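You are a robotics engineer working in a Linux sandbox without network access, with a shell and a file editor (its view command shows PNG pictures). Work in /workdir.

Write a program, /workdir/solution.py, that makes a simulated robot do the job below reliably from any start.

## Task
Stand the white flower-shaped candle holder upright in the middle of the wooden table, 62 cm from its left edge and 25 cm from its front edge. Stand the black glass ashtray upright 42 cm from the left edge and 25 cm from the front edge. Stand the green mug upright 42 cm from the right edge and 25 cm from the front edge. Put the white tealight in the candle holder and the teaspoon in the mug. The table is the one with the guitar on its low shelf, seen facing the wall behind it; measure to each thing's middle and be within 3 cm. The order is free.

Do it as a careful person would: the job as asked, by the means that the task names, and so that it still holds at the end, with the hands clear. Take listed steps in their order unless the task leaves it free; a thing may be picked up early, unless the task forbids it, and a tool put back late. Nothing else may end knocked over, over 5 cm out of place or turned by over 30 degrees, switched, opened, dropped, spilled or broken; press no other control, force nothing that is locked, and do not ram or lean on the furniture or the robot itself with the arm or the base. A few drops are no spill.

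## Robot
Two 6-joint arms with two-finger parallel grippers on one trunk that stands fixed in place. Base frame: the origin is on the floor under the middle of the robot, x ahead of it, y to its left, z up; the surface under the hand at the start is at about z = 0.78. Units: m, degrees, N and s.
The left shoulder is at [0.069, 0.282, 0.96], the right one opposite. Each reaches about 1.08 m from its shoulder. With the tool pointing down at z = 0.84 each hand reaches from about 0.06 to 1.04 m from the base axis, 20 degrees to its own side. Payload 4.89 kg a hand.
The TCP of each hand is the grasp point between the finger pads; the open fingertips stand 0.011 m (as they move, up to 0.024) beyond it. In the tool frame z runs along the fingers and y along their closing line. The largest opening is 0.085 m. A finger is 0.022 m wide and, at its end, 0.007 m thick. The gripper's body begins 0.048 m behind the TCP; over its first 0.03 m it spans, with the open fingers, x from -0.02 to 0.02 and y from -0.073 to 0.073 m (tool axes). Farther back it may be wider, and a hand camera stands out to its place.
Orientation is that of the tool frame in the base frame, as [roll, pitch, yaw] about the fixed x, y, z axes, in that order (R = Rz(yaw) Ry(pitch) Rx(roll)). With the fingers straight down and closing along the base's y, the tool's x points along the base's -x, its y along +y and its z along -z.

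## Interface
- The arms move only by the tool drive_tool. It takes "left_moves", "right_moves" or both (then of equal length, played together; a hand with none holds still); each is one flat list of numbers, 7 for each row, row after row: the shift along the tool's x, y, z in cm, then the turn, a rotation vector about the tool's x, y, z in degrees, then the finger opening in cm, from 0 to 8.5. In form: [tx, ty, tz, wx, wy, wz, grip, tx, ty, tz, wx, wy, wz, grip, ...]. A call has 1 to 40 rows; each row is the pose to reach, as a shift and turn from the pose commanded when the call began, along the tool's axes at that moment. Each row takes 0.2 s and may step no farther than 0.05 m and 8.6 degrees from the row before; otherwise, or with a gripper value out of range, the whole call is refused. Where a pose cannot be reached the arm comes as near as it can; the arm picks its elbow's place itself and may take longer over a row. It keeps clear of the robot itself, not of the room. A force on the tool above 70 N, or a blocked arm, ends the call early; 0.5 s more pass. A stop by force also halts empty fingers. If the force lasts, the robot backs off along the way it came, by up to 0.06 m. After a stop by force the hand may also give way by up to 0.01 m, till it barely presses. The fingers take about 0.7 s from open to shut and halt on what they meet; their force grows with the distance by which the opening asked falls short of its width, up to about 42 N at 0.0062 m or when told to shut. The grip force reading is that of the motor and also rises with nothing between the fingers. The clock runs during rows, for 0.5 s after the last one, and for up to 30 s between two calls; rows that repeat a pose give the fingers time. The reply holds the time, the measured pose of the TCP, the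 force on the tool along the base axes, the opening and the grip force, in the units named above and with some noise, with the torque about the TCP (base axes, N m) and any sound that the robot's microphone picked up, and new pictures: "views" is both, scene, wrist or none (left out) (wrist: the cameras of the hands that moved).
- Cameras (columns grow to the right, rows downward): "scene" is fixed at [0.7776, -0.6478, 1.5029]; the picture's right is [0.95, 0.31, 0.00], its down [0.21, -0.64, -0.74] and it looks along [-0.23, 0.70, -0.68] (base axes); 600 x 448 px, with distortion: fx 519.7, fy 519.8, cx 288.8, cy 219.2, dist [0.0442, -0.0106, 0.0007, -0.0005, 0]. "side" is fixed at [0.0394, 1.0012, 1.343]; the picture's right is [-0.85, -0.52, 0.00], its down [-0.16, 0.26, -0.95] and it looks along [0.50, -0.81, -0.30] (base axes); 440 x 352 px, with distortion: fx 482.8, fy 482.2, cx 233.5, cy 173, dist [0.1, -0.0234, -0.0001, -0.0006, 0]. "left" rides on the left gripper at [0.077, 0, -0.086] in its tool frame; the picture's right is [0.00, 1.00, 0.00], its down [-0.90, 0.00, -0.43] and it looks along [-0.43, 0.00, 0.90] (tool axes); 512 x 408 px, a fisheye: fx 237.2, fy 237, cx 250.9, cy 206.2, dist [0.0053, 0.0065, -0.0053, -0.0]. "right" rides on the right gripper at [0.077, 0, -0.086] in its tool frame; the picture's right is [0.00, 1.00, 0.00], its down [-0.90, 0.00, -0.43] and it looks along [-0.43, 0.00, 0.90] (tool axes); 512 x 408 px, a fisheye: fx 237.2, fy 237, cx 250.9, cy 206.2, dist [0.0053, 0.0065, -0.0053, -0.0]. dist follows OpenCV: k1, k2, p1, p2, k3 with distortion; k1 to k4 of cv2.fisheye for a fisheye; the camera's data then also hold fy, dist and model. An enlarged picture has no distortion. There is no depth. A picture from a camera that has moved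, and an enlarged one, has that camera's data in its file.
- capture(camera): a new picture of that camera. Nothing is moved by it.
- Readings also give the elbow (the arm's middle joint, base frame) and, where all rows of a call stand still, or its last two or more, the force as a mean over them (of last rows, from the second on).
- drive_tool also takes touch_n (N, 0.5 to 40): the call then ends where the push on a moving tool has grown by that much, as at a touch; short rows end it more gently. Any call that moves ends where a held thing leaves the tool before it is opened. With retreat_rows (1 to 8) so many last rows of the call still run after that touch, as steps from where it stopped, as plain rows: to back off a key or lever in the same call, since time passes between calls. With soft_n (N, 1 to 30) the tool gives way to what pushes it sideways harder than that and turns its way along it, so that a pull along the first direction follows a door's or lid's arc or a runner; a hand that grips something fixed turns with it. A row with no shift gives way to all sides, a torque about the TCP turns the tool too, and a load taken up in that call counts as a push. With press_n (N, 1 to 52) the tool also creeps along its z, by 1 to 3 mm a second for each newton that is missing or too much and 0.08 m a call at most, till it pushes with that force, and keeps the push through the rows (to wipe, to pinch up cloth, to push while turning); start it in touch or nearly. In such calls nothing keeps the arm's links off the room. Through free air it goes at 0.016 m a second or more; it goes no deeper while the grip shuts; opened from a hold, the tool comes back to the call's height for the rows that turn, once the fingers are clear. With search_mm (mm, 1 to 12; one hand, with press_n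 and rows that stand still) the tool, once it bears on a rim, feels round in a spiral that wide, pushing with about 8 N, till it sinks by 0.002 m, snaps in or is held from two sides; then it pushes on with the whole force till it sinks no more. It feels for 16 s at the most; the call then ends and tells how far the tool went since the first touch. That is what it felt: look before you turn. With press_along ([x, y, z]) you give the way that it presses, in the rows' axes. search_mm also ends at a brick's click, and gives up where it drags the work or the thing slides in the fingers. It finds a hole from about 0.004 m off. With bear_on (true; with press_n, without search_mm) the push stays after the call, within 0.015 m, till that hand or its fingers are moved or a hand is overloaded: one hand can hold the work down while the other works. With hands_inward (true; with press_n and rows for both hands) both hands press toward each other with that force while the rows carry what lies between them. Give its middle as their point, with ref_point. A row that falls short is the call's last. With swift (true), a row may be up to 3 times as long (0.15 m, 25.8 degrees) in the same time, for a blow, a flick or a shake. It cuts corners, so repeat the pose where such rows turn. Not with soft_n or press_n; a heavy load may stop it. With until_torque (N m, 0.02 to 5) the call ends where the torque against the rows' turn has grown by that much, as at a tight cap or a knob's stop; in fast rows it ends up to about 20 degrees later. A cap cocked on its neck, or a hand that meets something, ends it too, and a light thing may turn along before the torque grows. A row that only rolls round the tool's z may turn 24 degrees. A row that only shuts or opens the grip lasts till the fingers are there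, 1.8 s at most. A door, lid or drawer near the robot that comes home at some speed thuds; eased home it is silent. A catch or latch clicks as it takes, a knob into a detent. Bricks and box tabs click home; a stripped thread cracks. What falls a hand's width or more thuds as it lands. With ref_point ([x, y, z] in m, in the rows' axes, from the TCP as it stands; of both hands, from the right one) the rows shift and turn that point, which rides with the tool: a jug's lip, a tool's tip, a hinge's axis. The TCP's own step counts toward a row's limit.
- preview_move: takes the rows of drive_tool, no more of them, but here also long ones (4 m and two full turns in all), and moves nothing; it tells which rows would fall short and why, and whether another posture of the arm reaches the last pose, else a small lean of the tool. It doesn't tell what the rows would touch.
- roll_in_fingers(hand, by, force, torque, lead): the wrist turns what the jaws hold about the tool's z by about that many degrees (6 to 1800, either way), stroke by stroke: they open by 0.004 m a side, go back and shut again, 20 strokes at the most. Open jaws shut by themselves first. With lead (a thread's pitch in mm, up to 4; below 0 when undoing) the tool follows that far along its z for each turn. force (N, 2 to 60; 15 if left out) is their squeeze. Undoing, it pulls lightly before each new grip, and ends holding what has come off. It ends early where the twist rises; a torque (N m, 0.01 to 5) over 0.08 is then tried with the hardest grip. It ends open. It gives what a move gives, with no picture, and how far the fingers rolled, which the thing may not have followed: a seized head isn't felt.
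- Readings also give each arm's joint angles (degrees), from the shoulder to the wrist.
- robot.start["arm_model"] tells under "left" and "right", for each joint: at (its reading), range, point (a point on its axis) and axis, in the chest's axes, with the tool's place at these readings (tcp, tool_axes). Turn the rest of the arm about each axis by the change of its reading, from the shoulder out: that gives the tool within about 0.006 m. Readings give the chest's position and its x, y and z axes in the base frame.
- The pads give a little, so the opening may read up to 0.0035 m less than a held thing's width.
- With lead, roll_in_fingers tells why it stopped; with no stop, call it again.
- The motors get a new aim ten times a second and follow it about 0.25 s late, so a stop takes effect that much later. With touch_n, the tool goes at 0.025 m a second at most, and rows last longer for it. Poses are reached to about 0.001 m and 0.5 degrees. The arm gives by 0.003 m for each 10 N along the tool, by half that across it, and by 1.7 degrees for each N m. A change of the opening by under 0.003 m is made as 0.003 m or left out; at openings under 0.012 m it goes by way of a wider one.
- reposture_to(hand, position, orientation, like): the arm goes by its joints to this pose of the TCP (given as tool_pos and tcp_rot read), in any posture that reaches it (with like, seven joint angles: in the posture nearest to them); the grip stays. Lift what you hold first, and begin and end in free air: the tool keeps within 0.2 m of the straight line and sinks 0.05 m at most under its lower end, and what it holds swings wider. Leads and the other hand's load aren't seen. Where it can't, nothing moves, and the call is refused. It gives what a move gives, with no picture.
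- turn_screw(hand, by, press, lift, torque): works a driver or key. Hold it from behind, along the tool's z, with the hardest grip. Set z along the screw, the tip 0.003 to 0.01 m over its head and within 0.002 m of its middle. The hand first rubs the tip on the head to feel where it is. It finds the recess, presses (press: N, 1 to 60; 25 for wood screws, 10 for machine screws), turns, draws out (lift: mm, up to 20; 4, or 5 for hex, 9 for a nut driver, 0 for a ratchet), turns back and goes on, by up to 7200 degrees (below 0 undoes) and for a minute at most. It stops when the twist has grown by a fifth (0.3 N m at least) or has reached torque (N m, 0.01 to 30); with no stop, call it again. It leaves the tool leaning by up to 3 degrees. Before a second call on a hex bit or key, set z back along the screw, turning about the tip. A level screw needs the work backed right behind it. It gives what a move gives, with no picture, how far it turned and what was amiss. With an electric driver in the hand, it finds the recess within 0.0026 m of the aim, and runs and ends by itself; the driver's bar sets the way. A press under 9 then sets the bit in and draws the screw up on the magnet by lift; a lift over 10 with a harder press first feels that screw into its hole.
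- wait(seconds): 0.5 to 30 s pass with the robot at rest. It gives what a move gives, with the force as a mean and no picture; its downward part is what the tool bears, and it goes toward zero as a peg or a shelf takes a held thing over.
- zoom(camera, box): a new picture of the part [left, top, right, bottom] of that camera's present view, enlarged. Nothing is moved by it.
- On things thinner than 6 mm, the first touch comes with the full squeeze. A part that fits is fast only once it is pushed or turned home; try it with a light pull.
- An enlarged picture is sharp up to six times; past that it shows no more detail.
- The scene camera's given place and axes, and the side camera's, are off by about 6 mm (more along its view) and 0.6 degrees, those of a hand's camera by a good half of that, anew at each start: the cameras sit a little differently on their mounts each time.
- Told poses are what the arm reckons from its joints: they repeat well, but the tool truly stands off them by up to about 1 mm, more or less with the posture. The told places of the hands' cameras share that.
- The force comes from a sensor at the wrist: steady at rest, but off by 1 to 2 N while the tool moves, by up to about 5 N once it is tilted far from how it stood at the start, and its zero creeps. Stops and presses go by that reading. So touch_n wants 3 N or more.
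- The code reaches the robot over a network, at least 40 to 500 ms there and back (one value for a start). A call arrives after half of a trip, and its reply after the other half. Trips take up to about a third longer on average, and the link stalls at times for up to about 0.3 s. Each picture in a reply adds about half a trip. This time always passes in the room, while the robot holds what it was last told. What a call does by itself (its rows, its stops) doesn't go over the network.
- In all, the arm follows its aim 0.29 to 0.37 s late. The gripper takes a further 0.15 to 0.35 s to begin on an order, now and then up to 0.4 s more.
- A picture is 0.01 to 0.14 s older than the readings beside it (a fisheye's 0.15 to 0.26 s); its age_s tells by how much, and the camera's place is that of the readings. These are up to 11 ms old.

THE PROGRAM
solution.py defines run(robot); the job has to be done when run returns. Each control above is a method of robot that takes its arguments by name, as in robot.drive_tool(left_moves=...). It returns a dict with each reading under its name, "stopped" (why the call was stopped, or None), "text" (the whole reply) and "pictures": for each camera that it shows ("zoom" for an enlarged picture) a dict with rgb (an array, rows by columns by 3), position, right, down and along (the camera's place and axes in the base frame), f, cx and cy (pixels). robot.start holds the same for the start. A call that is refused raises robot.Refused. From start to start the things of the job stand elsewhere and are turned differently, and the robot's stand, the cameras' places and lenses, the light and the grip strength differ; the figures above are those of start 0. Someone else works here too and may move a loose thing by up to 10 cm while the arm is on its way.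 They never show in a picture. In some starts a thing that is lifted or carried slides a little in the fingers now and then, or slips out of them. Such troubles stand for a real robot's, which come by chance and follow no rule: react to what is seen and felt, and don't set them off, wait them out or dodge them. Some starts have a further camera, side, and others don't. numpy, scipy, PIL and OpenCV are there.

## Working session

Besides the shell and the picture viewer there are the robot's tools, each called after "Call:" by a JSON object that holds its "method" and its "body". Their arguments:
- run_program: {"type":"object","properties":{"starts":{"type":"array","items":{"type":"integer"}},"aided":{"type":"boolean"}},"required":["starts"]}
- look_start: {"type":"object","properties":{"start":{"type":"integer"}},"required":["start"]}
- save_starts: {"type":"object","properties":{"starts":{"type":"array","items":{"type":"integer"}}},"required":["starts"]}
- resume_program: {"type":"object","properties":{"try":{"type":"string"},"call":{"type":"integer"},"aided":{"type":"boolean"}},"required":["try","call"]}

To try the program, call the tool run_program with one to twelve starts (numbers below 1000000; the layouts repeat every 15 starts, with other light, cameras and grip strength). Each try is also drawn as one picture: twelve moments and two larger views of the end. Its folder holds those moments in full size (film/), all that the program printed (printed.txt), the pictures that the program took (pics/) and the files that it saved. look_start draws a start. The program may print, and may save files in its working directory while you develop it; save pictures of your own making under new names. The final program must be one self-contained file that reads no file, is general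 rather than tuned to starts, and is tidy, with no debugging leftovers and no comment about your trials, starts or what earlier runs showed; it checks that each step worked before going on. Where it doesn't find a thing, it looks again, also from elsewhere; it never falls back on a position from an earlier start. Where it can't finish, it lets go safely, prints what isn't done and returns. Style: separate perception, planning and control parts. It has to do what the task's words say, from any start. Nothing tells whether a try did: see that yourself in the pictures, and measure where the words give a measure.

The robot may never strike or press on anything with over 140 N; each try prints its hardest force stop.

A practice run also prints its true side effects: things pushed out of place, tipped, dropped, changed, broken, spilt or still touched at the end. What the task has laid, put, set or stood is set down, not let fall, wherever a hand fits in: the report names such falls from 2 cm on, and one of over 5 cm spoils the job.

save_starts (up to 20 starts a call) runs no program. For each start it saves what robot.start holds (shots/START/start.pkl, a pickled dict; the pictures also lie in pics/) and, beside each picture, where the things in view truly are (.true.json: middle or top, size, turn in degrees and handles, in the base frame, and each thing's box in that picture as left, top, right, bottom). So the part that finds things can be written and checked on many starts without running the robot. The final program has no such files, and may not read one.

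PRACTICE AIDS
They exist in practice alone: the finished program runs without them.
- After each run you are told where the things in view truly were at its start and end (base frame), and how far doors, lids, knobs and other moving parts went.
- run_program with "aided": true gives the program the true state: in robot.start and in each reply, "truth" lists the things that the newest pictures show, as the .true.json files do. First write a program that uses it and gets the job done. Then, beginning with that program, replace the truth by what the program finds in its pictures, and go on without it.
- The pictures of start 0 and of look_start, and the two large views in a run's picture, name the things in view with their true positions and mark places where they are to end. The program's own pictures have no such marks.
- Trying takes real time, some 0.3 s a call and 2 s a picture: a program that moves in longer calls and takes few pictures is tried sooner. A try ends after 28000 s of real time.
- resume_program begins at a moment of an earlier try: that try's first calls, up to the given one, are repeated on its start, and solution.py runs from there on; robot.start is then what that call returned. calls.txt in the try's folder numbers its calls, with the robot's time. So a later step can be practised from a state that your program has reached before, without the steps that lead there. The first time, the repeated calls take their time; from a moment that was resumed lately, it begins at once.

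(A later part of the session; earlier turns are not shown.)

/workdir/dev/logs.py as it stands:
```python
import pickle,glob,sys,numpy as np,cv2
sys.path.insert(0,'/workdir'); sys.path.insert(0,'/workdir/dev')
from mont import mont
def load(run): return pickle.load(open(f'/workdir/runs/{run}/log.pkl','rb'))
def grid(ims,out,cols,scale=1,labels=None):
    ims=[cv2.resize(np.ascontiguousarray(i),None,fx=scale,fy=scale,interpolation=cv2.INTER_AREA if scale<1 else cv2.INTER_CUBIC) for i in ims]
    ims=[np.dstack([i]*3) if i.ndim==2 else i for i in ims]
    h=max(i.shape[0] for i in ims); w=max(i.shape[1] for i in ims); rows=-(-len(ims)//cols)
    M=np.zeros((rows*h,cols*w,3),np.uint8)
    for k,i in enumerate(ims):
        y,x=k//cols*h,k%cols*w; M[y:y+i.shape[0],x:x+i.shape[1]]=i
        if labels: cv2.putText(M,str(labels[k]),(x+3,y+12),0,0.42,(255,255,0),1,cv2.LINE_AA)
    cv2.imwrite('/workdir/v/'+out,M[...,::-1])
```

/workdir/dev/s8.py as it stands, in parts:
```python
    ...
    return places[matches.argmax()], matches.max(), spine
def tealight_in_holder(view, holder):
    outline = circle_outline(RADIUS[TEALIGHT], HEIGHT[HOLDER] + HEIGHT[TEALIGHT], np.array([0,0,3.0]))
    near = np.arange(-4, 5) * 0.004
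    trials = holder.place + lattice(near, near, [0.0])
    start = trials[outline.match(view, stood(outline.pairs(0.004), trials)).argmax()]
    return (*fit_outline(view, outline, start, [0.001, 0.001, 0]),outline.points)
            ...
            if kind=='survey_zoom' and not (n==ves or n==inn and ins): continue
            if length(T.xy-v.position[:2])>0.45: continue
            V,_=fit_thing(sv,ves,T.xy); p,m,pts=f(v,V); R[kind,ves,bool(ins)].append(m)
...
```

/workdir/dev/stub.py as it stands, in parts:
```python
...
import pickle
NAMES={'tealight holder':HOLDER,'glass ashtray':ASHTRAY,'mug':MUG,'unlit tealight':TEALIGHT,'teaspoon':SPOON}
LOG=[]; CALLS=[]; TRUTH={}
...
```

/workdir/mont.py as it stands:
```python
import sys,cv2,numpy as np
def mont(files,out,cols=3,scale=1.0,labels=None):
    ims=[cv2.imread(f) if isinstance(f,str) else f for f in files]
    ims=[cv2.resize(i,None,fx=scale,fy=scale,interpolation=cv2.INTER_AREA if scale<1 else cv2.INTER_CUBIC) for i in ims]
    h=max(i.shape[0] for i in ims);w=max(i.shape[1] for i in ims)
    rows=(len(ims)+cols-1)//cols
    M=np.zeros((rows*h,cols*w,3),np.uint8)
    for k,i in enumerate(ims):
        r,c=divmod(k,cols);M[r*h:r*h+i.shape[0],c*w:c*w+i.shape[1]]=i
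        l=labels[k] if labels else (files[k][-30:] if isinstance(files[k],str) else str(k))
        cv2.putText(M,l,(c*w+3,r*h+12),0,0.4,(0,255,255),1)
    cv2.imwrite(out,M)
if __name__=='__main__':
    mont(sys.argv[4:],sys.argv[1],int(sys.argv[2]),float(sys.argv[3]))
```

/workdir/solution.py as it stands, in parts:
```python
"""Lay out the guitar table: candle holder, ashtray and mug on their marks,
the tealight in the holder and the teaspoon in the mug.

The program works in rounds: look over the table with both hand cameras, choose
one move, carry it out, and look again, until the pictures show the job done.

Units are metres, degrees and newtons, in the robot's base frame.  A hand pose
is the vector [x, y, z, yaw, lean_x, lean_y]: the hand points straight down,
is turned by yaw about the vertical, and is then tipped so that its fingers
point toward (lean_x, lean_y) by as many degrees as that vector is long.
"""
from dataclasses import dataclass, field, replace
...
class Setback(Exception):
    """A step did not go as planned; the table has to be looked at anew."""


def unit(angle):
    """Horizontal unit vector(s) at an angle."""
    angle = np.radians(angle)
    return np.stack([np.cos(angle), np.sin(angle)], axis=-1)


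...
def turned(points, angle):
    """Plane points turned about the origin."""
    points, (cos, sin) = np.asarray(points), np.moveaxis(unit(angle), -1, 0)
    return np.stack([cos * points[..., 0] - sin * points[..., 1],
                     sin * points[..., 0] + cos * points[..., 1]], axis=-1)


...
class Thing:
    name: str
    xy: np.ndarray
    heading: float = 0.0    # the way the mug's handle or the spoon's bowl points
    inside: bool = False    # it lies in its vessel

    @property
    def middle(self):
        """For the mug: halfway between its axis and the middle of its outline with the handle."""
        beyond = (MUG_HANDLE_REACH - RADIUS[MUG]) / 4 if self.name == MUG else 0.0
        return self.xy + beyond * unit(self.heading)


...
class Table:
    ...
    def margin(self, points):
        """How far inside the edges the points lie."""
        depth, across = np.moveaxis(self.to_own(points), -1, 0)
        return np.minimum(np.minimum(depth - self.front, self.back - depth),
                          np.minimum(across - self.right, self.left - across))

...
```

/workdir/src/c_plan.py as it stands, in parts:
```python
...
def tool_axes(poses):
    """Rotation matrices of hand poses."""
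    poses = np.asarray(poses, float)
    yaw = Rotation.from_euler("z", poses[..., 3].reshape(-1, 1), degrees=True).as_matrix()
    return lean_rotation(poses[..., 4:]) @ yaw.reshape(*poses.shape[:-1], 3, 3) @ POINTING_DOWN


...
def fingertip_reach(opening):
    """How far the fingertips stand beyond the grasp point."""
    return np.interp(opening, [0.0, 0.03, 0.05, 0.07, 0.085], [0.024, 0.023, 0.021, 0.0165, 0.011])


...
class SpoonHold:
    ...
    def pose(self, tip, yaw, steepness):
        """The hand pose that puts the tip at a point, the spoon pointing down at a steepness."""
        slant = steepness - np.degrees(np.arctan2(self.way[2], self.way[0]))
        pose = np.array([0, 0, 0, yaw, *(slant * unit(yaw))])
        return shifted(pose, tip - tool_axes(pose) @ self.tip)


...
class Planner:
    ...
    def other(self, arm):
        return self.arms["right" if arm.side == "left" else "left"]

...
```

View /workdir/v/s10.png

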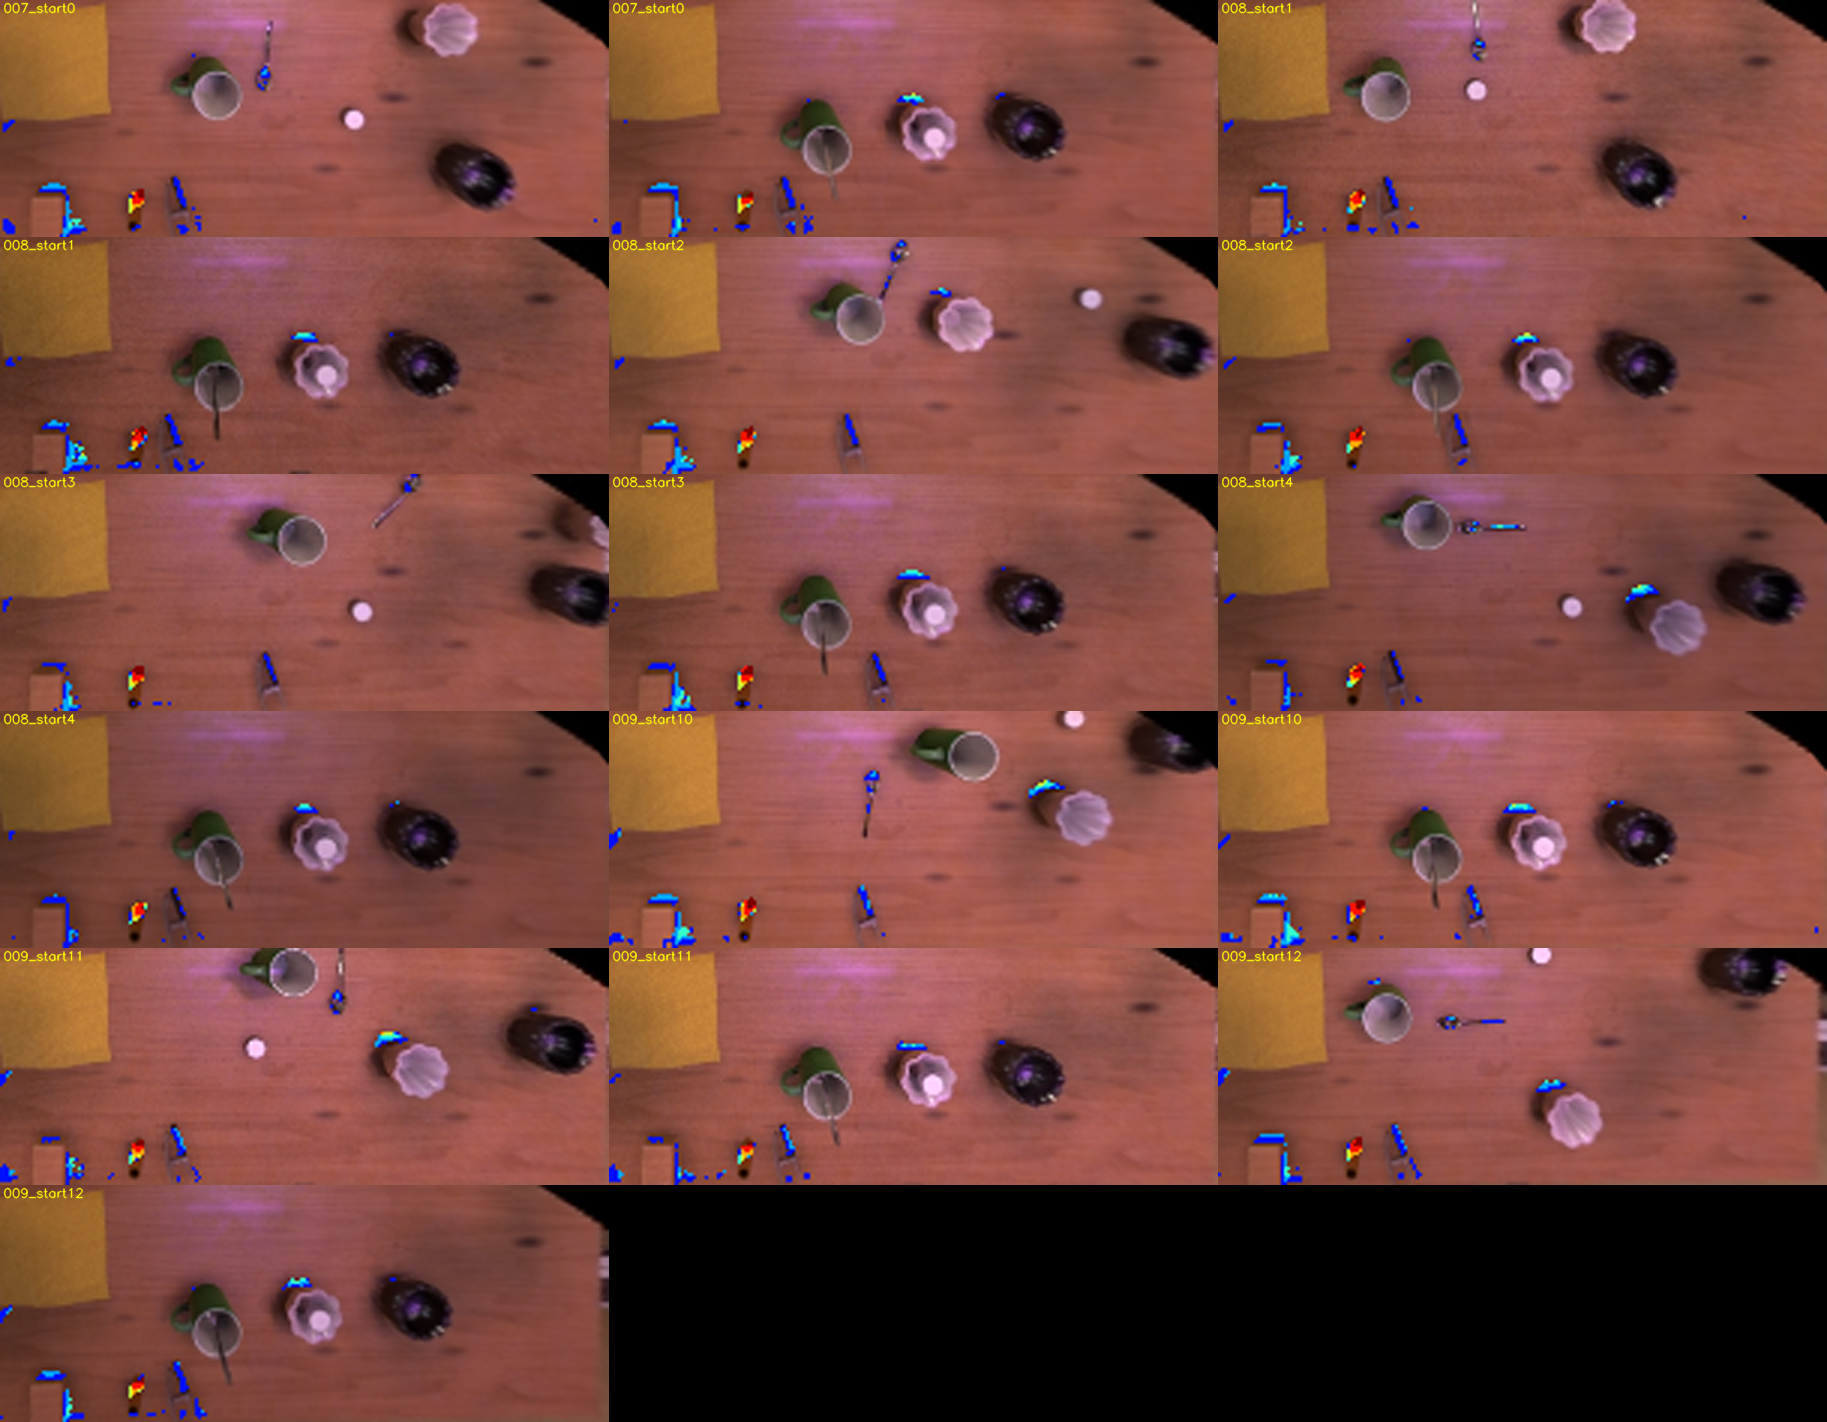

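```bash
cd /workdir && mkdir -p old && cp -r src old/src_v1 && cat > src/a_head.py <<'E'
"""Lay out the guitar table: candle holder, ashtray and mug on their marks,
the tealight in the holder and the teaspoon in the mug.

The program works in rounds: look over the table with both hand cameras, choose
one move, carry it out, and look again, until the pictures show the job done.

Units are metres, degrees and newtons, in the robot's base frame.  A hand pose
is the vector [x, y, z, yaw, lean_x, lean_y]: the hand points straight down,
is turned by yaw about the vertical, and is then tipped so that its fingers
point toward (lean_x, lean_y) by as many degrees as that vector is long.
"""
from copy import copy
from dataclasses import dataclass, field, replace
from itertools import islice, product

import cv2
import numpy as np
from scipy import ndimage
from scipy.spatial.transform import Rotation

# ============================================================================
# The job, its things and the hand
# ============================================================================

HOLDER, ASHTRAY, MUG = "candle holder", "ashtray", "mug"
TEALIGHT, SPOON = "tealight", "teaspoon"
SIDES = ("left", "right")

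# Where each vessel belongs: (side edge, distance from it, distance from the front edge).
MARKS = {HOLDER: ("left", 0.62, 0.25), ASHTRAY: ("left", 0.42, 0.25), MUG: ("right", 0.42, 0.25)}
VESSEL_OF = {TEALIGHT: HOLDER, SPOON: MUG}
ORDER = (HOLDER, ASHTRAY, MUG, TEALIGHT, SPOON)
GOOD_ENOUGH = 0.014         # a vessel this near its mark is left alone
TOLERANCE = 0.03            # what the job allows

TABLE_Z = 0.78
TABLE_SIZE = np.array([0.50, 1.24])     # depth and width: the holder's mark is its middle
RADIUS = {HOLDER: 0.050, ASHTRAY: 0.050, MUG: 0.039, TEALIGHT: 0.019, SPOON: 0.070}
HEIGHT = {HOLDER: 0.050, ASHTRAY: 0.045, MUG: 0.095, TEALIGHT: 0.015, SPOON: 0.014}
MUG_HANDLE_REACH = 0.077    # from the mug's axis to the end of its handle
MUG_FLOOR = 0.007

FULL_OPENING = 0.085
FINGER_HALF_WIDTH = 0.011
UP = np.array([0.0, 0.0, 1.0])
POINTING_DOWN = np.diag([-1.0, 1.0, -1.0])


class Setback(Exception):
    """A step did not go as planned; the table has to be looked at anew."""


class Mishandling(Setback):
    """A setback that the choice of grip may be to blame for."""


def unit(angle):
    """Horizontal unit vector(s) at an angle."""
    angle = np.radians(angle)
    return np.stack([np.cos(angle), np.sin(angle)], axis=-1)


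def bearing(vector):
    vector = np.asarray(vector)
    return np.degrees(np.arctan2(vector[..., 1], vector[..., 0]))


def wrap(angle):
    return (angle + 180.0) % 360.0 - 180.0


def length(vector):
    return np.linalg.norm(vector, axis=-1)


def turned(points, angle):
    """Plane points turned about the origin."""
    points, (cos, sin) = np.asarray(points), np.moveaxis(unit(angle), -1, 0)
    return np.stack([cos * points[..., 0] - sin * points[..., 1],
                     sin * points[..., 0] + cos * points[..., 1]], axis=-1)


def at_height(points, z):
    points = np.asarray(points, float)
    return np.concatenate([points, np.broadcast_to(z, points.shape[:-1])[..., None]], axis=-1)


def lattice(*axes):
    return np.stack(np.meshgrid(*axes), axis=-1).reshape(-1, len(axes))


def lean_rotation(lean):
    lean = np.asarray(lean, float)
    axis = np.stack([lean[..., 1], -lean[..., 0], np.zeros(lean.shape[:-1])], axis=-1)
    matrix = Rotation.from_rotvec(np.radians(axis).reshape(-1, 3)).as_matrix()
    return matrix.reshape(*lean.shape[:-1], 3, 3)


def tool_axes(poses):
    """Rotation matrices of hand poses."""
    poses = np.asarray(poses, float)
    yaw = Rotation.from_rotvec(np.radians(poses[..., 3]).reshape(-1, 1) * UP).as_matrix()
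    return lean_rotation(poses[..., 4:]) @ yaw.reshape(*poses.shape[:-1], 3, 3) @ POINTING_DOWN


def fingertip_reach(opening):
    """How far the fingertips stand beyond the grasp point."""
    return np.interp(opening, [0.0, 0.03, 0.05, 0.07, 0.085], [0.024, 0.023, 0.021, 0.0165, 0.011])


@dataclass
class Thing:
    name: str
    xy: np.ndarray
    heading: float = 0.0    # the way the mug's handle or the spoon's bowl points
    inside: bool = False    # it lies in its vessel

    @property
    def place(self):
        return np.array([*self.xy, self.heading])

    @property
    def middle(self):
        """For the mug: halfway between its axis and the middle of its outline with the handle."""
        beyond = (MUG_HANDLE_REACH - RADIUS[MUG]) / 4 if self.name == MUG else 0.0
        return self.xy + beyond * unit(self.heading)

    @property
    def posts(self):
        """Upright posts (x, y, top, radius) that cover it."""
        top = HEIGHT[self.name] + (HEIGHT[VESSEL_OF[self.name]] if self.inside else 0.0)
        shape = [(0.0, RADIUS[self.name])]
        if self.name == MUG:
            shape += [(0.048, 0.012), (MUG_HANDLE_REACH - 0.012, 0.012)]
        elif self.name == SPOON and self.inside:
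            top, shape = 0.135, [(out, 0.012) for out in (-0.025, -0.045, -0.06)]
        elif self.name == SPOON:
            shape = [(out, 0.01) for out in (-0.06, -0.04, -0.02, 0.0, 0.02)] + [(0.048, 0.022)]
        return np.array([(*(self.xy + out * unit(self.heading)), TABLE_Z + top, radius) for out, radius in shape])


@dataclass
class Table:
    """The table top.  Its own axes run from its middle toward the wall and to the left."""
    middle: np.ndarray
    yaw: float

    def to_base(self, points):
        return self.middle + turned(points, self.yaw)

    def to_own(self, points):
        return turned(points - self.middle, -self.yaw)

    def margin(self, points):
        """How far inside the edges the points lie."""
        return (TABLE_SIZE / 2 - np.abs(self.to_own(points))).min(axis=-1)

    def mark(self, name):
        edge, sideways, depth = MARKS[name]
        half_depth, half_width = TABLE_SIZE / 2
        return self.to_base([depth - half_depth, (half_width - sideways) * (1 if edge == "left" else -1)])

    def grid(self, spacing, margin=0.0):
        return self.to_base(lattice(*[np.arange(margin - half, half - margin, spacing) for half in TABLE_SIZE / 2]))


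@dataclass
class World:
    table: Table
    things: dict = field(default_factory=dict)
    clutter: np.ndarray = field(default_factory=lambda: np.zeros((0, 4)))   # posts, as those of a thing

    def including(self, thing):
        return replace(self, things={**self.things, thing.name: thing})

    def without(self, *names):
        return replace(self, things={name: thing for name, thing in self.things.items() if name not in names})

    def contents(self, vessel):
        return [name for name, thing in self.things.items() if thing.inside and VESSEL_OF[name] == vessel]


E
cat > src/b_see.py <<'E'
# ============================================================================
# Perception
# ============================================================================
# A colour is three logarithms: green over red, blue over red, and brightness.
# A thing is found by laying its outline over a picture and comparing the colours
# just inside and just outside it, which holds up under shadow, glare and tinted light.

PALER = np.array([4.0, 8.0, 0.5])
WHITER = np.array([3.2, 2.8, 2.0])
BRIGHTER = np.array([0.0, 0.0, 3.0])
GREENER = np.array([5.0, 0.0, 0.0])
DARKER = np.array([0.0, 0.0, -2.2])

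# Outer walls as (radius, height) from the foot up.
PROFILES = {MUG: [(0.037, 0.002), (0.039, 0.094)],
            ASHTRAY: [(0.044, 0.002), (0.049, 0.012), (0.050, 0.041)],
            HOLDER: [(0.024, 0.0), (0.050, 0.050)],
            TEALIGHT: [(0.019, 0.0), (0.019, 0.015)]}
MUG_HANDLE = np.array([(out, side, height) for side in (-0.004, 0.004) for out, height in
                       [(0.047, 0.078), (0.06, 0.077), (0.07, 0.066), (0.072, 0.05), (0.064, 0.033), (0.05, 0.024)]])

# How well an outline has to match in the overview, and close up, where the hand hides and shades it.
SURE_MATCH = {MUG: 0.55, ASHTRAY: 0.55, HOLDER: 0.75, TEALIGHT: 0.8, SPOON: 0.55}
CLOSE_MATCH = {MUG: 0.33, ASHTRAY: 0.33, HOLDER: 0.48, TEALIGHT: 0.58, SPOON: 0.35}


def around(count, step):
    return np.arange(-count, count + 1) * step


def ring(radius, height, count=32):
    return at_height(radius * unit(np.arange(count) * 360.0 / count), height)


def stood(points, places):
    """A thing's own points in the room, for each of some places (x, y, heading)."""
    places = np.asarray(places, float)[..., None, :]
    return at_height(turned(points[:, :2], places[..., 2]) + places[..., :2], points[:, 2] + TABLE_Z)


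def mean_of_seen(values):
    """The mean along the last axis; it is marked down where much is hidden (NaN)."""
    seen = np.isfinite(values).sum(axis=-1)
    return np.nansum(values, axis=-1) / np.maximum(seen, 0.7 * values.shape[-1])


def colours_of(rgb):
    red, green, blue = np.moveaxis(np.log(rgb.astype(np.float32) + 8), -1, 0)
    return np.dstack([green - red, blue - red, green])


def is_green(colours):
    green, blue, _ = np.moveaxis(colours, -1, 0)
    return (green > -0.05) & (green - blue > 0.25)


class View:
    """A hand camera's picture, read as colours at points in the room."""

    def __init__(self, picture, hand, mount_error):
        self.picture, self.side, self.pose, self.opening = picture, hand.side, hand.pose, hand.opening
        self.position = picture["position"] + tool_axes(self.pose) @ mount_error
        self.axes = np.array([picture["right"], picture["down"], picture["along"]])
        self.is_fisheye = picture.get("model") == "fisheye"
        blur = 0.6 if self.is_fisheye else 1.2
        self.colours = colours_of(cv2.GaussianBlur(picture["rgb"].astype(np.float32), (0, 0), blur))
        if self.is_fisheye:
            rows, columns = np.indices(self.colours.shape[:2])
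            self.colours[np.hypot(columns - picture["cx"], rows - picture["cy"]) > 0.48 * rows.shape[1]] = np.nan

    def from_tool(self, points):
        return self.pose[:3] + points @ tool_axes(self.pose).T

    def pixels(self, points):
        picture = self.picture
        x, y, z = np.moveaxis((points - self.position) @ self.axes.T, -1, 0)
        if self.is_fisheye:
            off_axis = np.hypot(x, y) + 1e-9
            angle = np.arctan2(off_axis, z)
            scale = angle * np.polyval([*picture["dist"][::-1], 1.0], angle ** 2) / off_axis
        else:
            scale = 1 / np.maximum(z, 0.01)
        return np.stack([picture["f"] * x * scale + picture["cx"],
                         picture.get("fy", picture["f"]) * y * scale + picture["cy"]], axis=-1)

    def pixel_size(self, point):
        return length(point - self.position) / self.picture["f"]

    def box_around(self, point, reach):
        """The part of the picture (left, top, right, bottom) that shows a point's neighbourhood."""
        half, size = reach / self.pixel_size(point), np.array(self.colours.shape[1::-1])
        middle = np.clip(self.pixels(point), 0, size)
        return [int(edge) for edge in (*np.maximum(middle - half, 0), *np.minimum(middle + half, size))]

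    def colour_at(self, points):
        """NaN where the camera does not see a point."""
        pixels = self.pixels(points).astype(np.float32).reshape(-1, points.shape[-2], 2)
        colours = cv2.remap(self.colours, pixels, None, cv2.INTER_LINEAR, borderValue=(np.nan,) * 3)
        return colours.reshape(*points.shape[:-1], 3)

    def blanked(self, bodies):
        """A copy in which the parts that some convex bodies cover count as not seen."""
        view = copy(self)
        view.colours = self.colours.copy()
        for points in bodies:
            hull = cv2.convexHull(np.round(self.pixels(points)).astype(np.int32))
            cv2.fillConvexPoly(view.colours, hull, (np.nan,) * 3)
        return view

    def without_hand(self):
        half, tip = self.opening / 2, fingertip_reach(self.opening)
        fingers = [lattice([-0.012, 0.012], side * np.array([half - 0.001, half + 0.014]), [tip - 0.05, tip + 0.002])
                   for side in (-1, 1)]
        body = lattice([-0.04, 0.016], [-0.075, 0.0, 0.075], [-0.085, tip - 0.046])
        return self.blanked(self.from_tool(part) for part in (*fingers, body))

    def without(self, things):
        bodies = []
        for thing in things:
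            if thing.name in PROFILES and not thing.inside:
                walls = [ring(radius + 0.002, height) for radius, height in PROFILES[thing.name]]
                bodies.append(stood(np.vstack(walls), thing.place))
            if thing.name == MUG:
                bodies.append(stood(MUG_HANDLE * [1.05, 1.5, 1], thing.place))
        return self.blanked(bodies)

    def against_background(self):
        """A copy whose colours are the differences from those of the wider neighbourhood."""
        view = copy(self)
        view.colours = self.colours - colours_of(cv2.medianBlur(np.array(self.picture["rgb"], np.uint8), 41))
        return view


# ---- outlines ---------------------------------------------------------------

@dataclass
class Outline:
    """Points on a thing's edge, with the outward directions there, in the thing's own frame."""
    points: np.ndarray
    normals: np.ndarray
    cue: np.ndarray = None      # how its colour differs from what lies around it
    turn_step: float = 0.0      # degrees in which its heading is searched; none for a round one

    def pairs(self, width):
        return np.vstack([self.points - width * self.normals, self.points + width * self.normals])

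    def steps(self, view, pairs):
        inside, outside = np.split(view.colour_at(pairs), 2, axis=-2)
        return inside - outside

    def match(self, view, pairs):
        """From 0 for no such edge to 1 for a clear one all round."""
        return mean_of_seen(np.tanh(self.steps(view, pairs) @ self.cue))


class TableOutline(Outline):
    """Floor, walls and furniture lie beyond the table's edges, so any change of colour counts."""

    def __init__(self):
        ways = np.repeat([0, 90, 180, 270], 20)
        along = np.tile(np.linspace(-0.94, 0.94, 20), 4)[:, None]
        points = (unit(ways) + along * unit(ways + 90)) * TABLE_SIZE / 2
        super().__init__(at_height(points, 0.0), at_height(unit(ways), 0.0))

    def match(self, view, pairs):
        changes = np.tanh(np.abs(self.steps(view, pairs)) @ [4.0, 2.0, 2.0])
        return np.nansum(changes, axis=-1) / len(self.points)


class SpoonOutline(Outline):
    """Polished steel mirrors the room, so any colour but that of its surroundings counts."""
    BOWL, HANDLE = 20, 14       # points round the bowl, and along each side of the handle
    BOWL_MIDDLE = 0.048

    def __init__(self):
        circle = unit(np.linspace(-150, 150, self.BOWL))
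        bowl = at_height(circle * [0.022, 0.014] + [self.BOWL_MIDDLE, 0.0], 0.008)
        bowl_normals = circle / [0.022, 0.014]
        along = np.linspace(-0.062, 0.018, self.HANDLE)
        arch = np.interp(along, [-0.07, -0.03, -0.005, 0.012, 0.026], [0.002, 0.009, 0.013, 0.012, 0.007])
        self.spine = np.column_stack([along, 0 * along, arch])
        half_width = np.interp(along, [-0.055, 0.015], [0.0045, 0.002])[:, None]
        left = np.tile([0.0, 1.0, 0.0], (self.HANDLE, 1))
        super().__init__(np.vstack([bowl, self.spine + half_width * left, self.spine - half_width * left]),
                         np.vstack([at_height(bowl_normals / length(bowl_normals)[:, None], 0.0), left, -left]),
                         turn_step=0.8)

    def pairs(self, width):
        pairs = super().pairs(width)
        pairs[self.BOWL:len(self.points)] = np.tile(self.spine, (2, 1))
        return pairs

    def match(self, view, pairs):
        green, blue, bright = np.moveaxis(self.steps(view, pairs), -1, 0)
        strangeness = np.tanh(5.0 * green + 0.6 * np.abs(blue) + 1.6 * np.abs(bright))
        bowl, left, right = np.split(strangeness, [self.BOWL, self.BOWL + self.HANDLE], axis=-1)
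        parts = np.array([mean_of_seen(bowl), mean_of_seen(np.minimum(left, right))])
        return (parts.min(axis=0) + parts.mean(axis=0)) / 2

    def gleam(self, view, place):
        """From 0 to 1: a spoon's bowl always shows the lamps, which dull things of its shape do not."""
        bowl = np.vstack([ring(share, 0.0, 48) for share in np.linspace(0.1, 1.0, 8)]) * [0.019, 0.011, 1.0]
        beside = ring(1.0, 0.0) * [0.032, 0.024, 1.0]
        inside, outside = (view.colour_at(stood(points + [self.BOWL_MIDDLE, 0.0, 0.006], place))[:, 2]
                           for points in (bowl, beside))
        if np.isnan(inside).all() or np.isnan(outside).all():
            return 0.0
        return float(np.clip((np.nanmax(inside) - np.nanmedian(outside)) / 0.65, 0.0, 1.0))


def circle_outline(radius, height, cue, count=32):
    return Outline(ring(radius, height, count), ring(1.0, 0.0, count), cue)


def petal_outline():
    """The holder's rim: eight petals."""
    angles = np.arange(48) * 7.5 + 3.75
    petals = np.round(angles / 45) * 45
    normals = unit(petals + 2.7 * (angles - petals))
    points = at_height(0.031 * unit(petals) + 0.019 * normals, HEIGHT[HOLDER])
    return Outline(points, at_height(normals, 0.0), PALER, 1.5)


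def silhouette(name, camera, cue):
    """The outline of a round upright vessel, seen from a point in its own frame."""
    body = np.vstack([ring(radius, height, 72) for radius, height in PROFILES[name]])
    ray = body.mean(axis=0) - camera
    ray = ray / length(ray)
    sideways = np.cross(ray, [0.6, 0.8, 0.0])
    sideways = sideways / length(sideways)
    normals = unit(np.arange(40) * 9.0) @ np.array([sideways, np.cross(ray, sideways)])
    sights = (body - camera) / ((body - camera) @ ray)[:, None]
    return Outline(body[np.argmax(sights @ normals.T, axis=0)], normals, cue)


OUTLINES = {HOLDER: petal_outline(), TEALIGHT: circle_outline(RADIUS[TEALIGHT], HEIGHT[TEALIGHT], WHITER),
            SPOON: SpoonOutline()}
ROUGH_OUTLINES = {MUG: circle_outline(0.043, 0.06, GREENER, 16), ASHTRAY: circle_outline(0.052, 0.03, DARKER, 16),
                  HOLDER: circle_outline(0.047, 0.05, PALER, 16), TEALIGHT: circle_outline(0.019, 0.015, WHITER, 12),
                  SPOON: circle_outline(0.019, 0.008, GREENER + DARKER / 3, 12)}


def outline_of(name, view, xy):
    return OUTLINES.get(name) or silhouette(name, view.position - at_height(xy, TABLE_Z), ROUGH_OUTLINES[name].cue)


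def best_of(trials, matches):
    """The best trial, blended with those that match nearly as well."""
    weights = np.exp((matches - matches.max()) * 80)
    return weights @ trials / weights.sum()


def fit_outline(view, outline, start, steps=None, pose=stood):
    """Move an outline from start, in ever finer steps, to where it fits best; gives that place and its match.

    steps gives each coordinate's step for a millimetre; pose turns coordinates into points in the room."""
    best = np.asarray(start, float)
    finest = max(0.0008, 1.1 * view.pixel_size(pose(outline.points, best).mean(axis=0)))
    moves = lattice(*[around(2, step) if step else [0.0] for step in steps or (0.001, 0.001, outline.turn_step)])
    for millimetres in (5.0, 2.5, 1.2, 0.6):
        trials = best + millimetres * moves
        matches = outline.match(view, pose(outline.pairs(max(finest, 0.001 * millimetres)), trials))
        best = trials[matches.argmax()] if millimetres > 1 else best_of(trials, matches)
    return best, float(outline.match(view, pose(outline.pairs(1.5 * finest), best)))


# ---- finding things ---------------------------------------------------------

def mount_error(view):
    """By how much the camera sits off its told place, judged by where it sees its own open fingers."""
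    half, tip = view.opening / 2, fingertip_reach(view.opening)
    edges = [((0.011, half + 0.001, tip), (0.011, half + 0.006, tip), (0.6, 0.0, 0.8)),
             ((0.009, half, tip), (-0.009, half, tip), (0.0, -0.9, 0.45)),
             ((-0.011, half, tip - 0.003), (-0.011, half, tip - 0.03), (-0.45, -0.9, 0.0)),
             ((0.011, half + 0.007, tip - 0.002), (0.011, half + 0.007, tip - 0.008), (0.45, 0.9, 0.0))]
    points = np.vstack([np.linspace(start, end, 6) for start, end, _ in edges])
    normals = np.repeat([normal for _, _, normal in edges], 6, axis=0)
    mirror = [1, -1, 1]
    fingers = Outline(np.vstack([points, points * mirror]), np.vstack([normals, normals * mirror]), DARKER / 2)
    shift, match = fit_outline(view, fingers, np.zeros(3), [0.001] * 3,
                               lambda points, shifts: view.from_tool(points + shifts[..., None, :]))
    return -shift if match > 0.45 else None


def table_place(views):
    """The place (x, y, yaw) of the table top that lies under the cameras, or None."""
    outline = TableOutline()
    best = np.array([*np.mean([view.position[:2] for view in views], axis=0) + TABLE_SIZE * [0.5, 0.0], 0.0])
    for step, count in ((0.025, 10), (0.01, 3), (0.004, 3), (0.002, 2)):
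        trials = best + lattice(around(count, step), around(count, step), around(count, 50 * step))
        pairs = stood(outline.pairs(max(step, 0.004)), trials)
        matches = sum(outline.match(view, pairs) for view in views)
        best = trials[matches.argmax()] if step > 0.005 else best_of(trials, matches)
    return best if matches.max() > 0.6 else None


def likely_spots(view, name, spots, count):
    """The few spots at which something of a thing's size and colour shows."""
    rough = ROUGH_OUTLINES[name]
    matches = rough.match(view, stood(rough.pairs(0.011 if name in MARKS else 0.008), at_height(spots, 0.0)))
    chosen = []
    while len(chosen) < count and matches.max() > 0.15:
        chosen.append(spots[matches.argmax()])
        matches = np.where(length(spots - chosen[-1]) < 0.025, 0.0, matches)
    return chosen


@dataclass
class Sighting:
    thing: Thing
    match: float
    view: View


def fit_thing(view, name, spot):
    """The sighting that fits best near a likely spot."""
    outline = outline_of(name, view, spot)
    if name == SPOON:
        trials = [*spot, 0.0] + lattice(around(2, 0.004), around(2, 0.004), np.arange(0, 360, 4.0))
        trials[:, :2] -= outline.BOWL_MIDDLE * unit(trials[:, 2])
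    else:
        headings = [0.0, 15.0, 30.0] if name == HOLDER else [0.0]
        trials = [*spot, 0.0] + lattice(around(4, 0.005), around(4, 0.005), headings)
    start = trials[outline.match(view, stood(outline.pairs(0.005), trials)).argmax()]
    place, match = fit_outline(view, outline_of(name, view, start[:2]), start)
    return Sighting(Thing(name, place[:2], wrap(place[2])), match, view)


def search(views, name, spots):
    """Sightings of a thing at some of the spots, the best first; each view covers the spots nearest to it."""
    distances = np.array([length(spots - view.position[:2]) for view in views])
    sightings = []
    for view, is_near in zip(views, distances < distances.min(axis=0) + 0.10):
        if is_near.any():
            likely = likely_spots(view, name, spots[is_near], 6 if name == SPOON else 3)
            sightings += [fit_thing(view, name, spot) for spot in likely]
    return sorted(sightings, key=lambda sighting: -sighting.match)


def search_closely(view, name, spots):
    """The best sighting in a close or enlarged view, or None."""
    sightings = search([view], name, spots)
    if name == SPOON:
        for sighting in sightings:
            sighting.match *= OUTLINES[SPOON].gleam(view, sighting.thing.place)
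    return max((sighting for sighting in sightings if sighting.match > CLOSE_MATCH[name]),
               key=lambda sighting: sighting.match, default=None)


def mug_heading(views, xy, expected=None):
    """Which way the handle points: where green shows beside the mug, or else where it would be hidden."""
    places = at_height(np.tile(xy, (72, 1)), np.arange(72) * 5.0)
    body = stood(np.vstack([ring(0.042, 0.0), ring(0.042, HEIGHT[MUG])]), [*xy, 0.0])
    evidence = 0.0 if expected is None else 0.1 * unit(places[:, 2] - expected)[:, 0]
    for view in views:
        colours = view.blanked([body]).colour_at(stood(MUG_HANDLE, places))
        evidence = evidence + np.where(np.isnan(colours[..., 0]), 0.25, is_green(colours)).mean(axis=-1)
    return wrap(places[ndimage.uniform_filter1d(evidence, 3, mode="wrap").argmax(), 2])


def tealight_in(holder, views):
    """The tealight, if its bright top shows in the holder; the most slanting view tells it from the floor."""
    view = max(views, key=lambda view: min(length(view.position[:2] - holder.xy), 0.5) % 0.5)
    top = circle_outline(RADIUS[TEALIGHT], HEIGHT[HOLDER] + HEIGHT[TEALIGHT], BRIGHTER)
    trials = holder.place + lattice(around(4, 0.004), around(4, 0.004), [0.0])
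    place, match = fit_outline(view, top, trials[top.match(view, stood(top.pairs(0.004), trials)).argmax()])
    return Thing(TEALIGHT, place[:2], inside=True) if match > 0.62 else None


def spoon_in(mug, view):
    """The spoon, if its handle breaks the mug's white rim in an enlarged view."""
    height = HEIGHT[MUG] - 0.0005
    place, _ = fit_outline(view, circle_outline(0.0385, height, np.array([0.0, 2.0, 2.0]), 48), [*mug.xy, 0.0])
    rim = np.stack([stood(ring(radius, height, 180), place) for radius in (0.035, 0.036, 0.037, 0.038)])
    brightness = view.colour_at(rim)[..., 2].mean(axis=0)
    if np.isnan(brightness).any():
        return None
    notch = ndimage.median_filter(brightness, 25, mode="wrap") - ndimage.uniform_filter1d(brightness, 3, mode="wrap")
    return Thing(SPOON, mug.xy, wrap(2.0 * notch.argmax() + 180), inside=True) if notch.max() > 0.34 else None


def find_clutter(views, world):
    """Posts over whatever else stands out from the table top, as high as it does so in both views."""
    spots, level = world.table.grid(0.006, 0.015), 0.01
    for post in (post for thing in world.things.values() for post in thing.posts):
        spots = spots[length(spots - post[:2]) > post[3] + 0.025]
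    points = np.stack([at_height(spots, TABLE_Z + height) for height in np.arange(level / 2, 0.07, level)])
    stands_out = True
    for view in views:
        green, blue, bright = np.moveaxis(view.against_background().colour_at(points), -1, 0)
        stands_out = stands_out & (2 * np.abs(green) - blue - bright > 0.4)
    tops = level * np.cumprod(stands_out, axis=0).sum(axis=0)
    posts = []
    while tops.max() > 0:
        patch = (length(spots - spots[tops.argmax()]) < 0.022) & (tops > 0)
        if patch.sum() >= 5:
            posts.append([*spots[patch].mean(axis=0), TABLE_Z + tops.max(), 0.02])
        tops[patch] = 0.0
    return np.array(posts).reshape(-1, 4)


class Eyes:
    """Finds the table and the things on it with the hands' cameras."""

    def __init__(self, hands):
        self.hands = hands
        self.mount_errors = {side: [] for side in hands}
        self.table_places = []

    def view_of(self, picture, hand):
        errors = self.mount_errors[hand.side]
        return View(picture, hand, np.median(errors, axis=0) if errors else np.zeros(3)).without_hand()

    def overview(self, hand):
        """A view past the hand's open fingers, which also show how the camera sits."""
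        picture = hand.picture()
        error = mount_error(View(picture, hand, np.zeros(3)))
        if error is not None:
            self.mount_errors[hand.side].append(error)
        return self.view_of(picture, hand)

    def enlarged(self, view, point):
        hand = self.hands[view.side]
        return self.view_of(hand.enlarged(view.box_around(point, 0.11)), hand)

    def survey(self, found):
        """The world as both cameras see it, or None; things found from another lookout are kept."""
        views = [self.overview(hand) for hand in self.hands.values()]
        place = table_place(views)
        if place is not None:
            self.table_places.append(place)
        if not self.table_places:
            return None
        place = np.median(self.table_places, axis=0)
        world = World(Table(place[:2], place[2]), dict(found))
        for name in (MUG, ASHTRAY, HOLDER, TEALIGHT, SPOON):
            thing = found.get(name) or self.find(name, views, world)
            if thing:
                world = world.including(thing)
        return replace(world, clutter=find_clutter([view.without(world.things.values()) for view in views], world))

    def find(self, name, views, world):
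        rest = [view.without(world.things.values()) for view in views]
        sightings = search(rest, name, world.table.grid(0.008))
        if name == SPOON:
            return self.find_spoon(sightings, views, world)
        if sightings and sightings[0].match > SURE_MATCH[name]:
            thing = sightings[0].thing
            return replace(thing, heading=mug_heading(rest, thing.xy)) if name == MUG else thing
        return tealight_in(world.things[HOLDER], views) if name == TEALIGHT and HOLDER in world.things else None

    def find_spoon(self, sightings, views, world):
        """The overview is too coarse to tell the spoon from other slim things, so each is enlarged."""
        spots, doubtful = world.table.grid(0.008), []
        while sightings and len(doubtful) < 5 and sightings[0].match > 0.25:
            guess = sightings[0].thing.xy
            view = self.enlarged(sightings[0].view, at_height(guess, TABLE_Z)).without(world.things.values())
            sighting = search_closely(view, SPOON, spots[length(spots - guess) < 0.12])
            if sighting and sighting.match > SURE_MATCH[SPOON]:
                return sighting.thing
            doubtful.append(sighting)
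            sightings = [other for other in sightings if length(other.thing.xy - guess) > 0.04]
        mug = world.things.get(MUG)
        if mug:
            view = min(views, key=lambda view: length(view.position[:2] - mug.xy))
            spoon = spoon_in(mug, self.enlarged(view, at_height(mug.xy, TABLE_Z + HEIGHT[MUG])))
            if spoon:
                return spoon
        best = max(filter(None, doubtful), key=lambda sighting: sighting.match, default=None)
        return best and best.thing

    def close_look(self, hand, world, name, held=None):
        """The thing as a hand's camera sees it near where it was last."""
        earlier, spots = world.things[name], world.table.grid(0.008)
        view = self.view_of(hand.picture(), hand).without(world.without(name, held).things.values())
        sighting = search_closely(view, name, spots[length(spots - earlier.xy) < 0.17])
        if not sighting:
            raise Setback(f"the {name} is not where it was")
        thing = sighting.thing
        return replace(thing, heading=mug_heading([view], thing.xy, earlier.heading)) if name == MUG else thing

    def is_behind_mug_wall(self, hand, point):
        """Whether the mug's green wall stands between the camera and a point."""
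        view = self.view_of(hand.picture(), hand)
        return is_green(view.colour_at(point + lattice(*[around(1, 0.008)] * 3))).mean() > 0.6


E
cat > dev/env.py <<'E'
import sys,pickle,glob,time,os
sys.path.insert(0,'/workdir/dev')
from logs import *
from types import SimpleNamespace as NS
for f in ('a_head','b_see','c_plan'): exec(compile(open(f'/workdir/src/{f}.py').read(),f,'exec'))
RUNS=[os.path.basename(p) for p in sorted(glob.glob('/workdir/runs/00[789]_*'))]
def true_thing(l,n):
    T=l['truth'][n]; xy=np.array(T['centre'][:2])
    if n==MUG: xy=xy-0.019*unit(T['yaw'])
    return Thing(n,xy,T['yaw'],n in VESSEL_OF and T['centre'][2]>0.82)
def true_table(l):
    return Table(np.array(l['truth']['guitar table']['top'][:2]),0.0)
def hand_of(l): return NS(side=l['side'],pose=l['pose'],opening=l['opening'],picture=lambda:l['picture'])
def view_of(l,err=np.zeros(3),hand=True):
    v=View(l['picture'],hand_of(l),err)
    return v.without_hand() if hand else v
def calib(L):
    return {s:mount_error(view_of([l for l in L if l['tag']=='survey' and l['side']==s][0],hand=False)) for s in SIDES}
def shown(v):
    im=v.picture['rgb'].copy(); m=np.isnan(v.colours[...,0]); im[m]=im[m]//2+np.array([0,60,60],np.uint8); return im
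def draw(im,v,pts,col=(0,255,0)):
    for u in v.pixels(pts): 
        if abs(u).max()<5000: cv2.circle(im,(int(u[0]*8),int(u[1]*8)),5,col,-1,cv2.LINE_AA,3)
E
```

```text
(no output)
```

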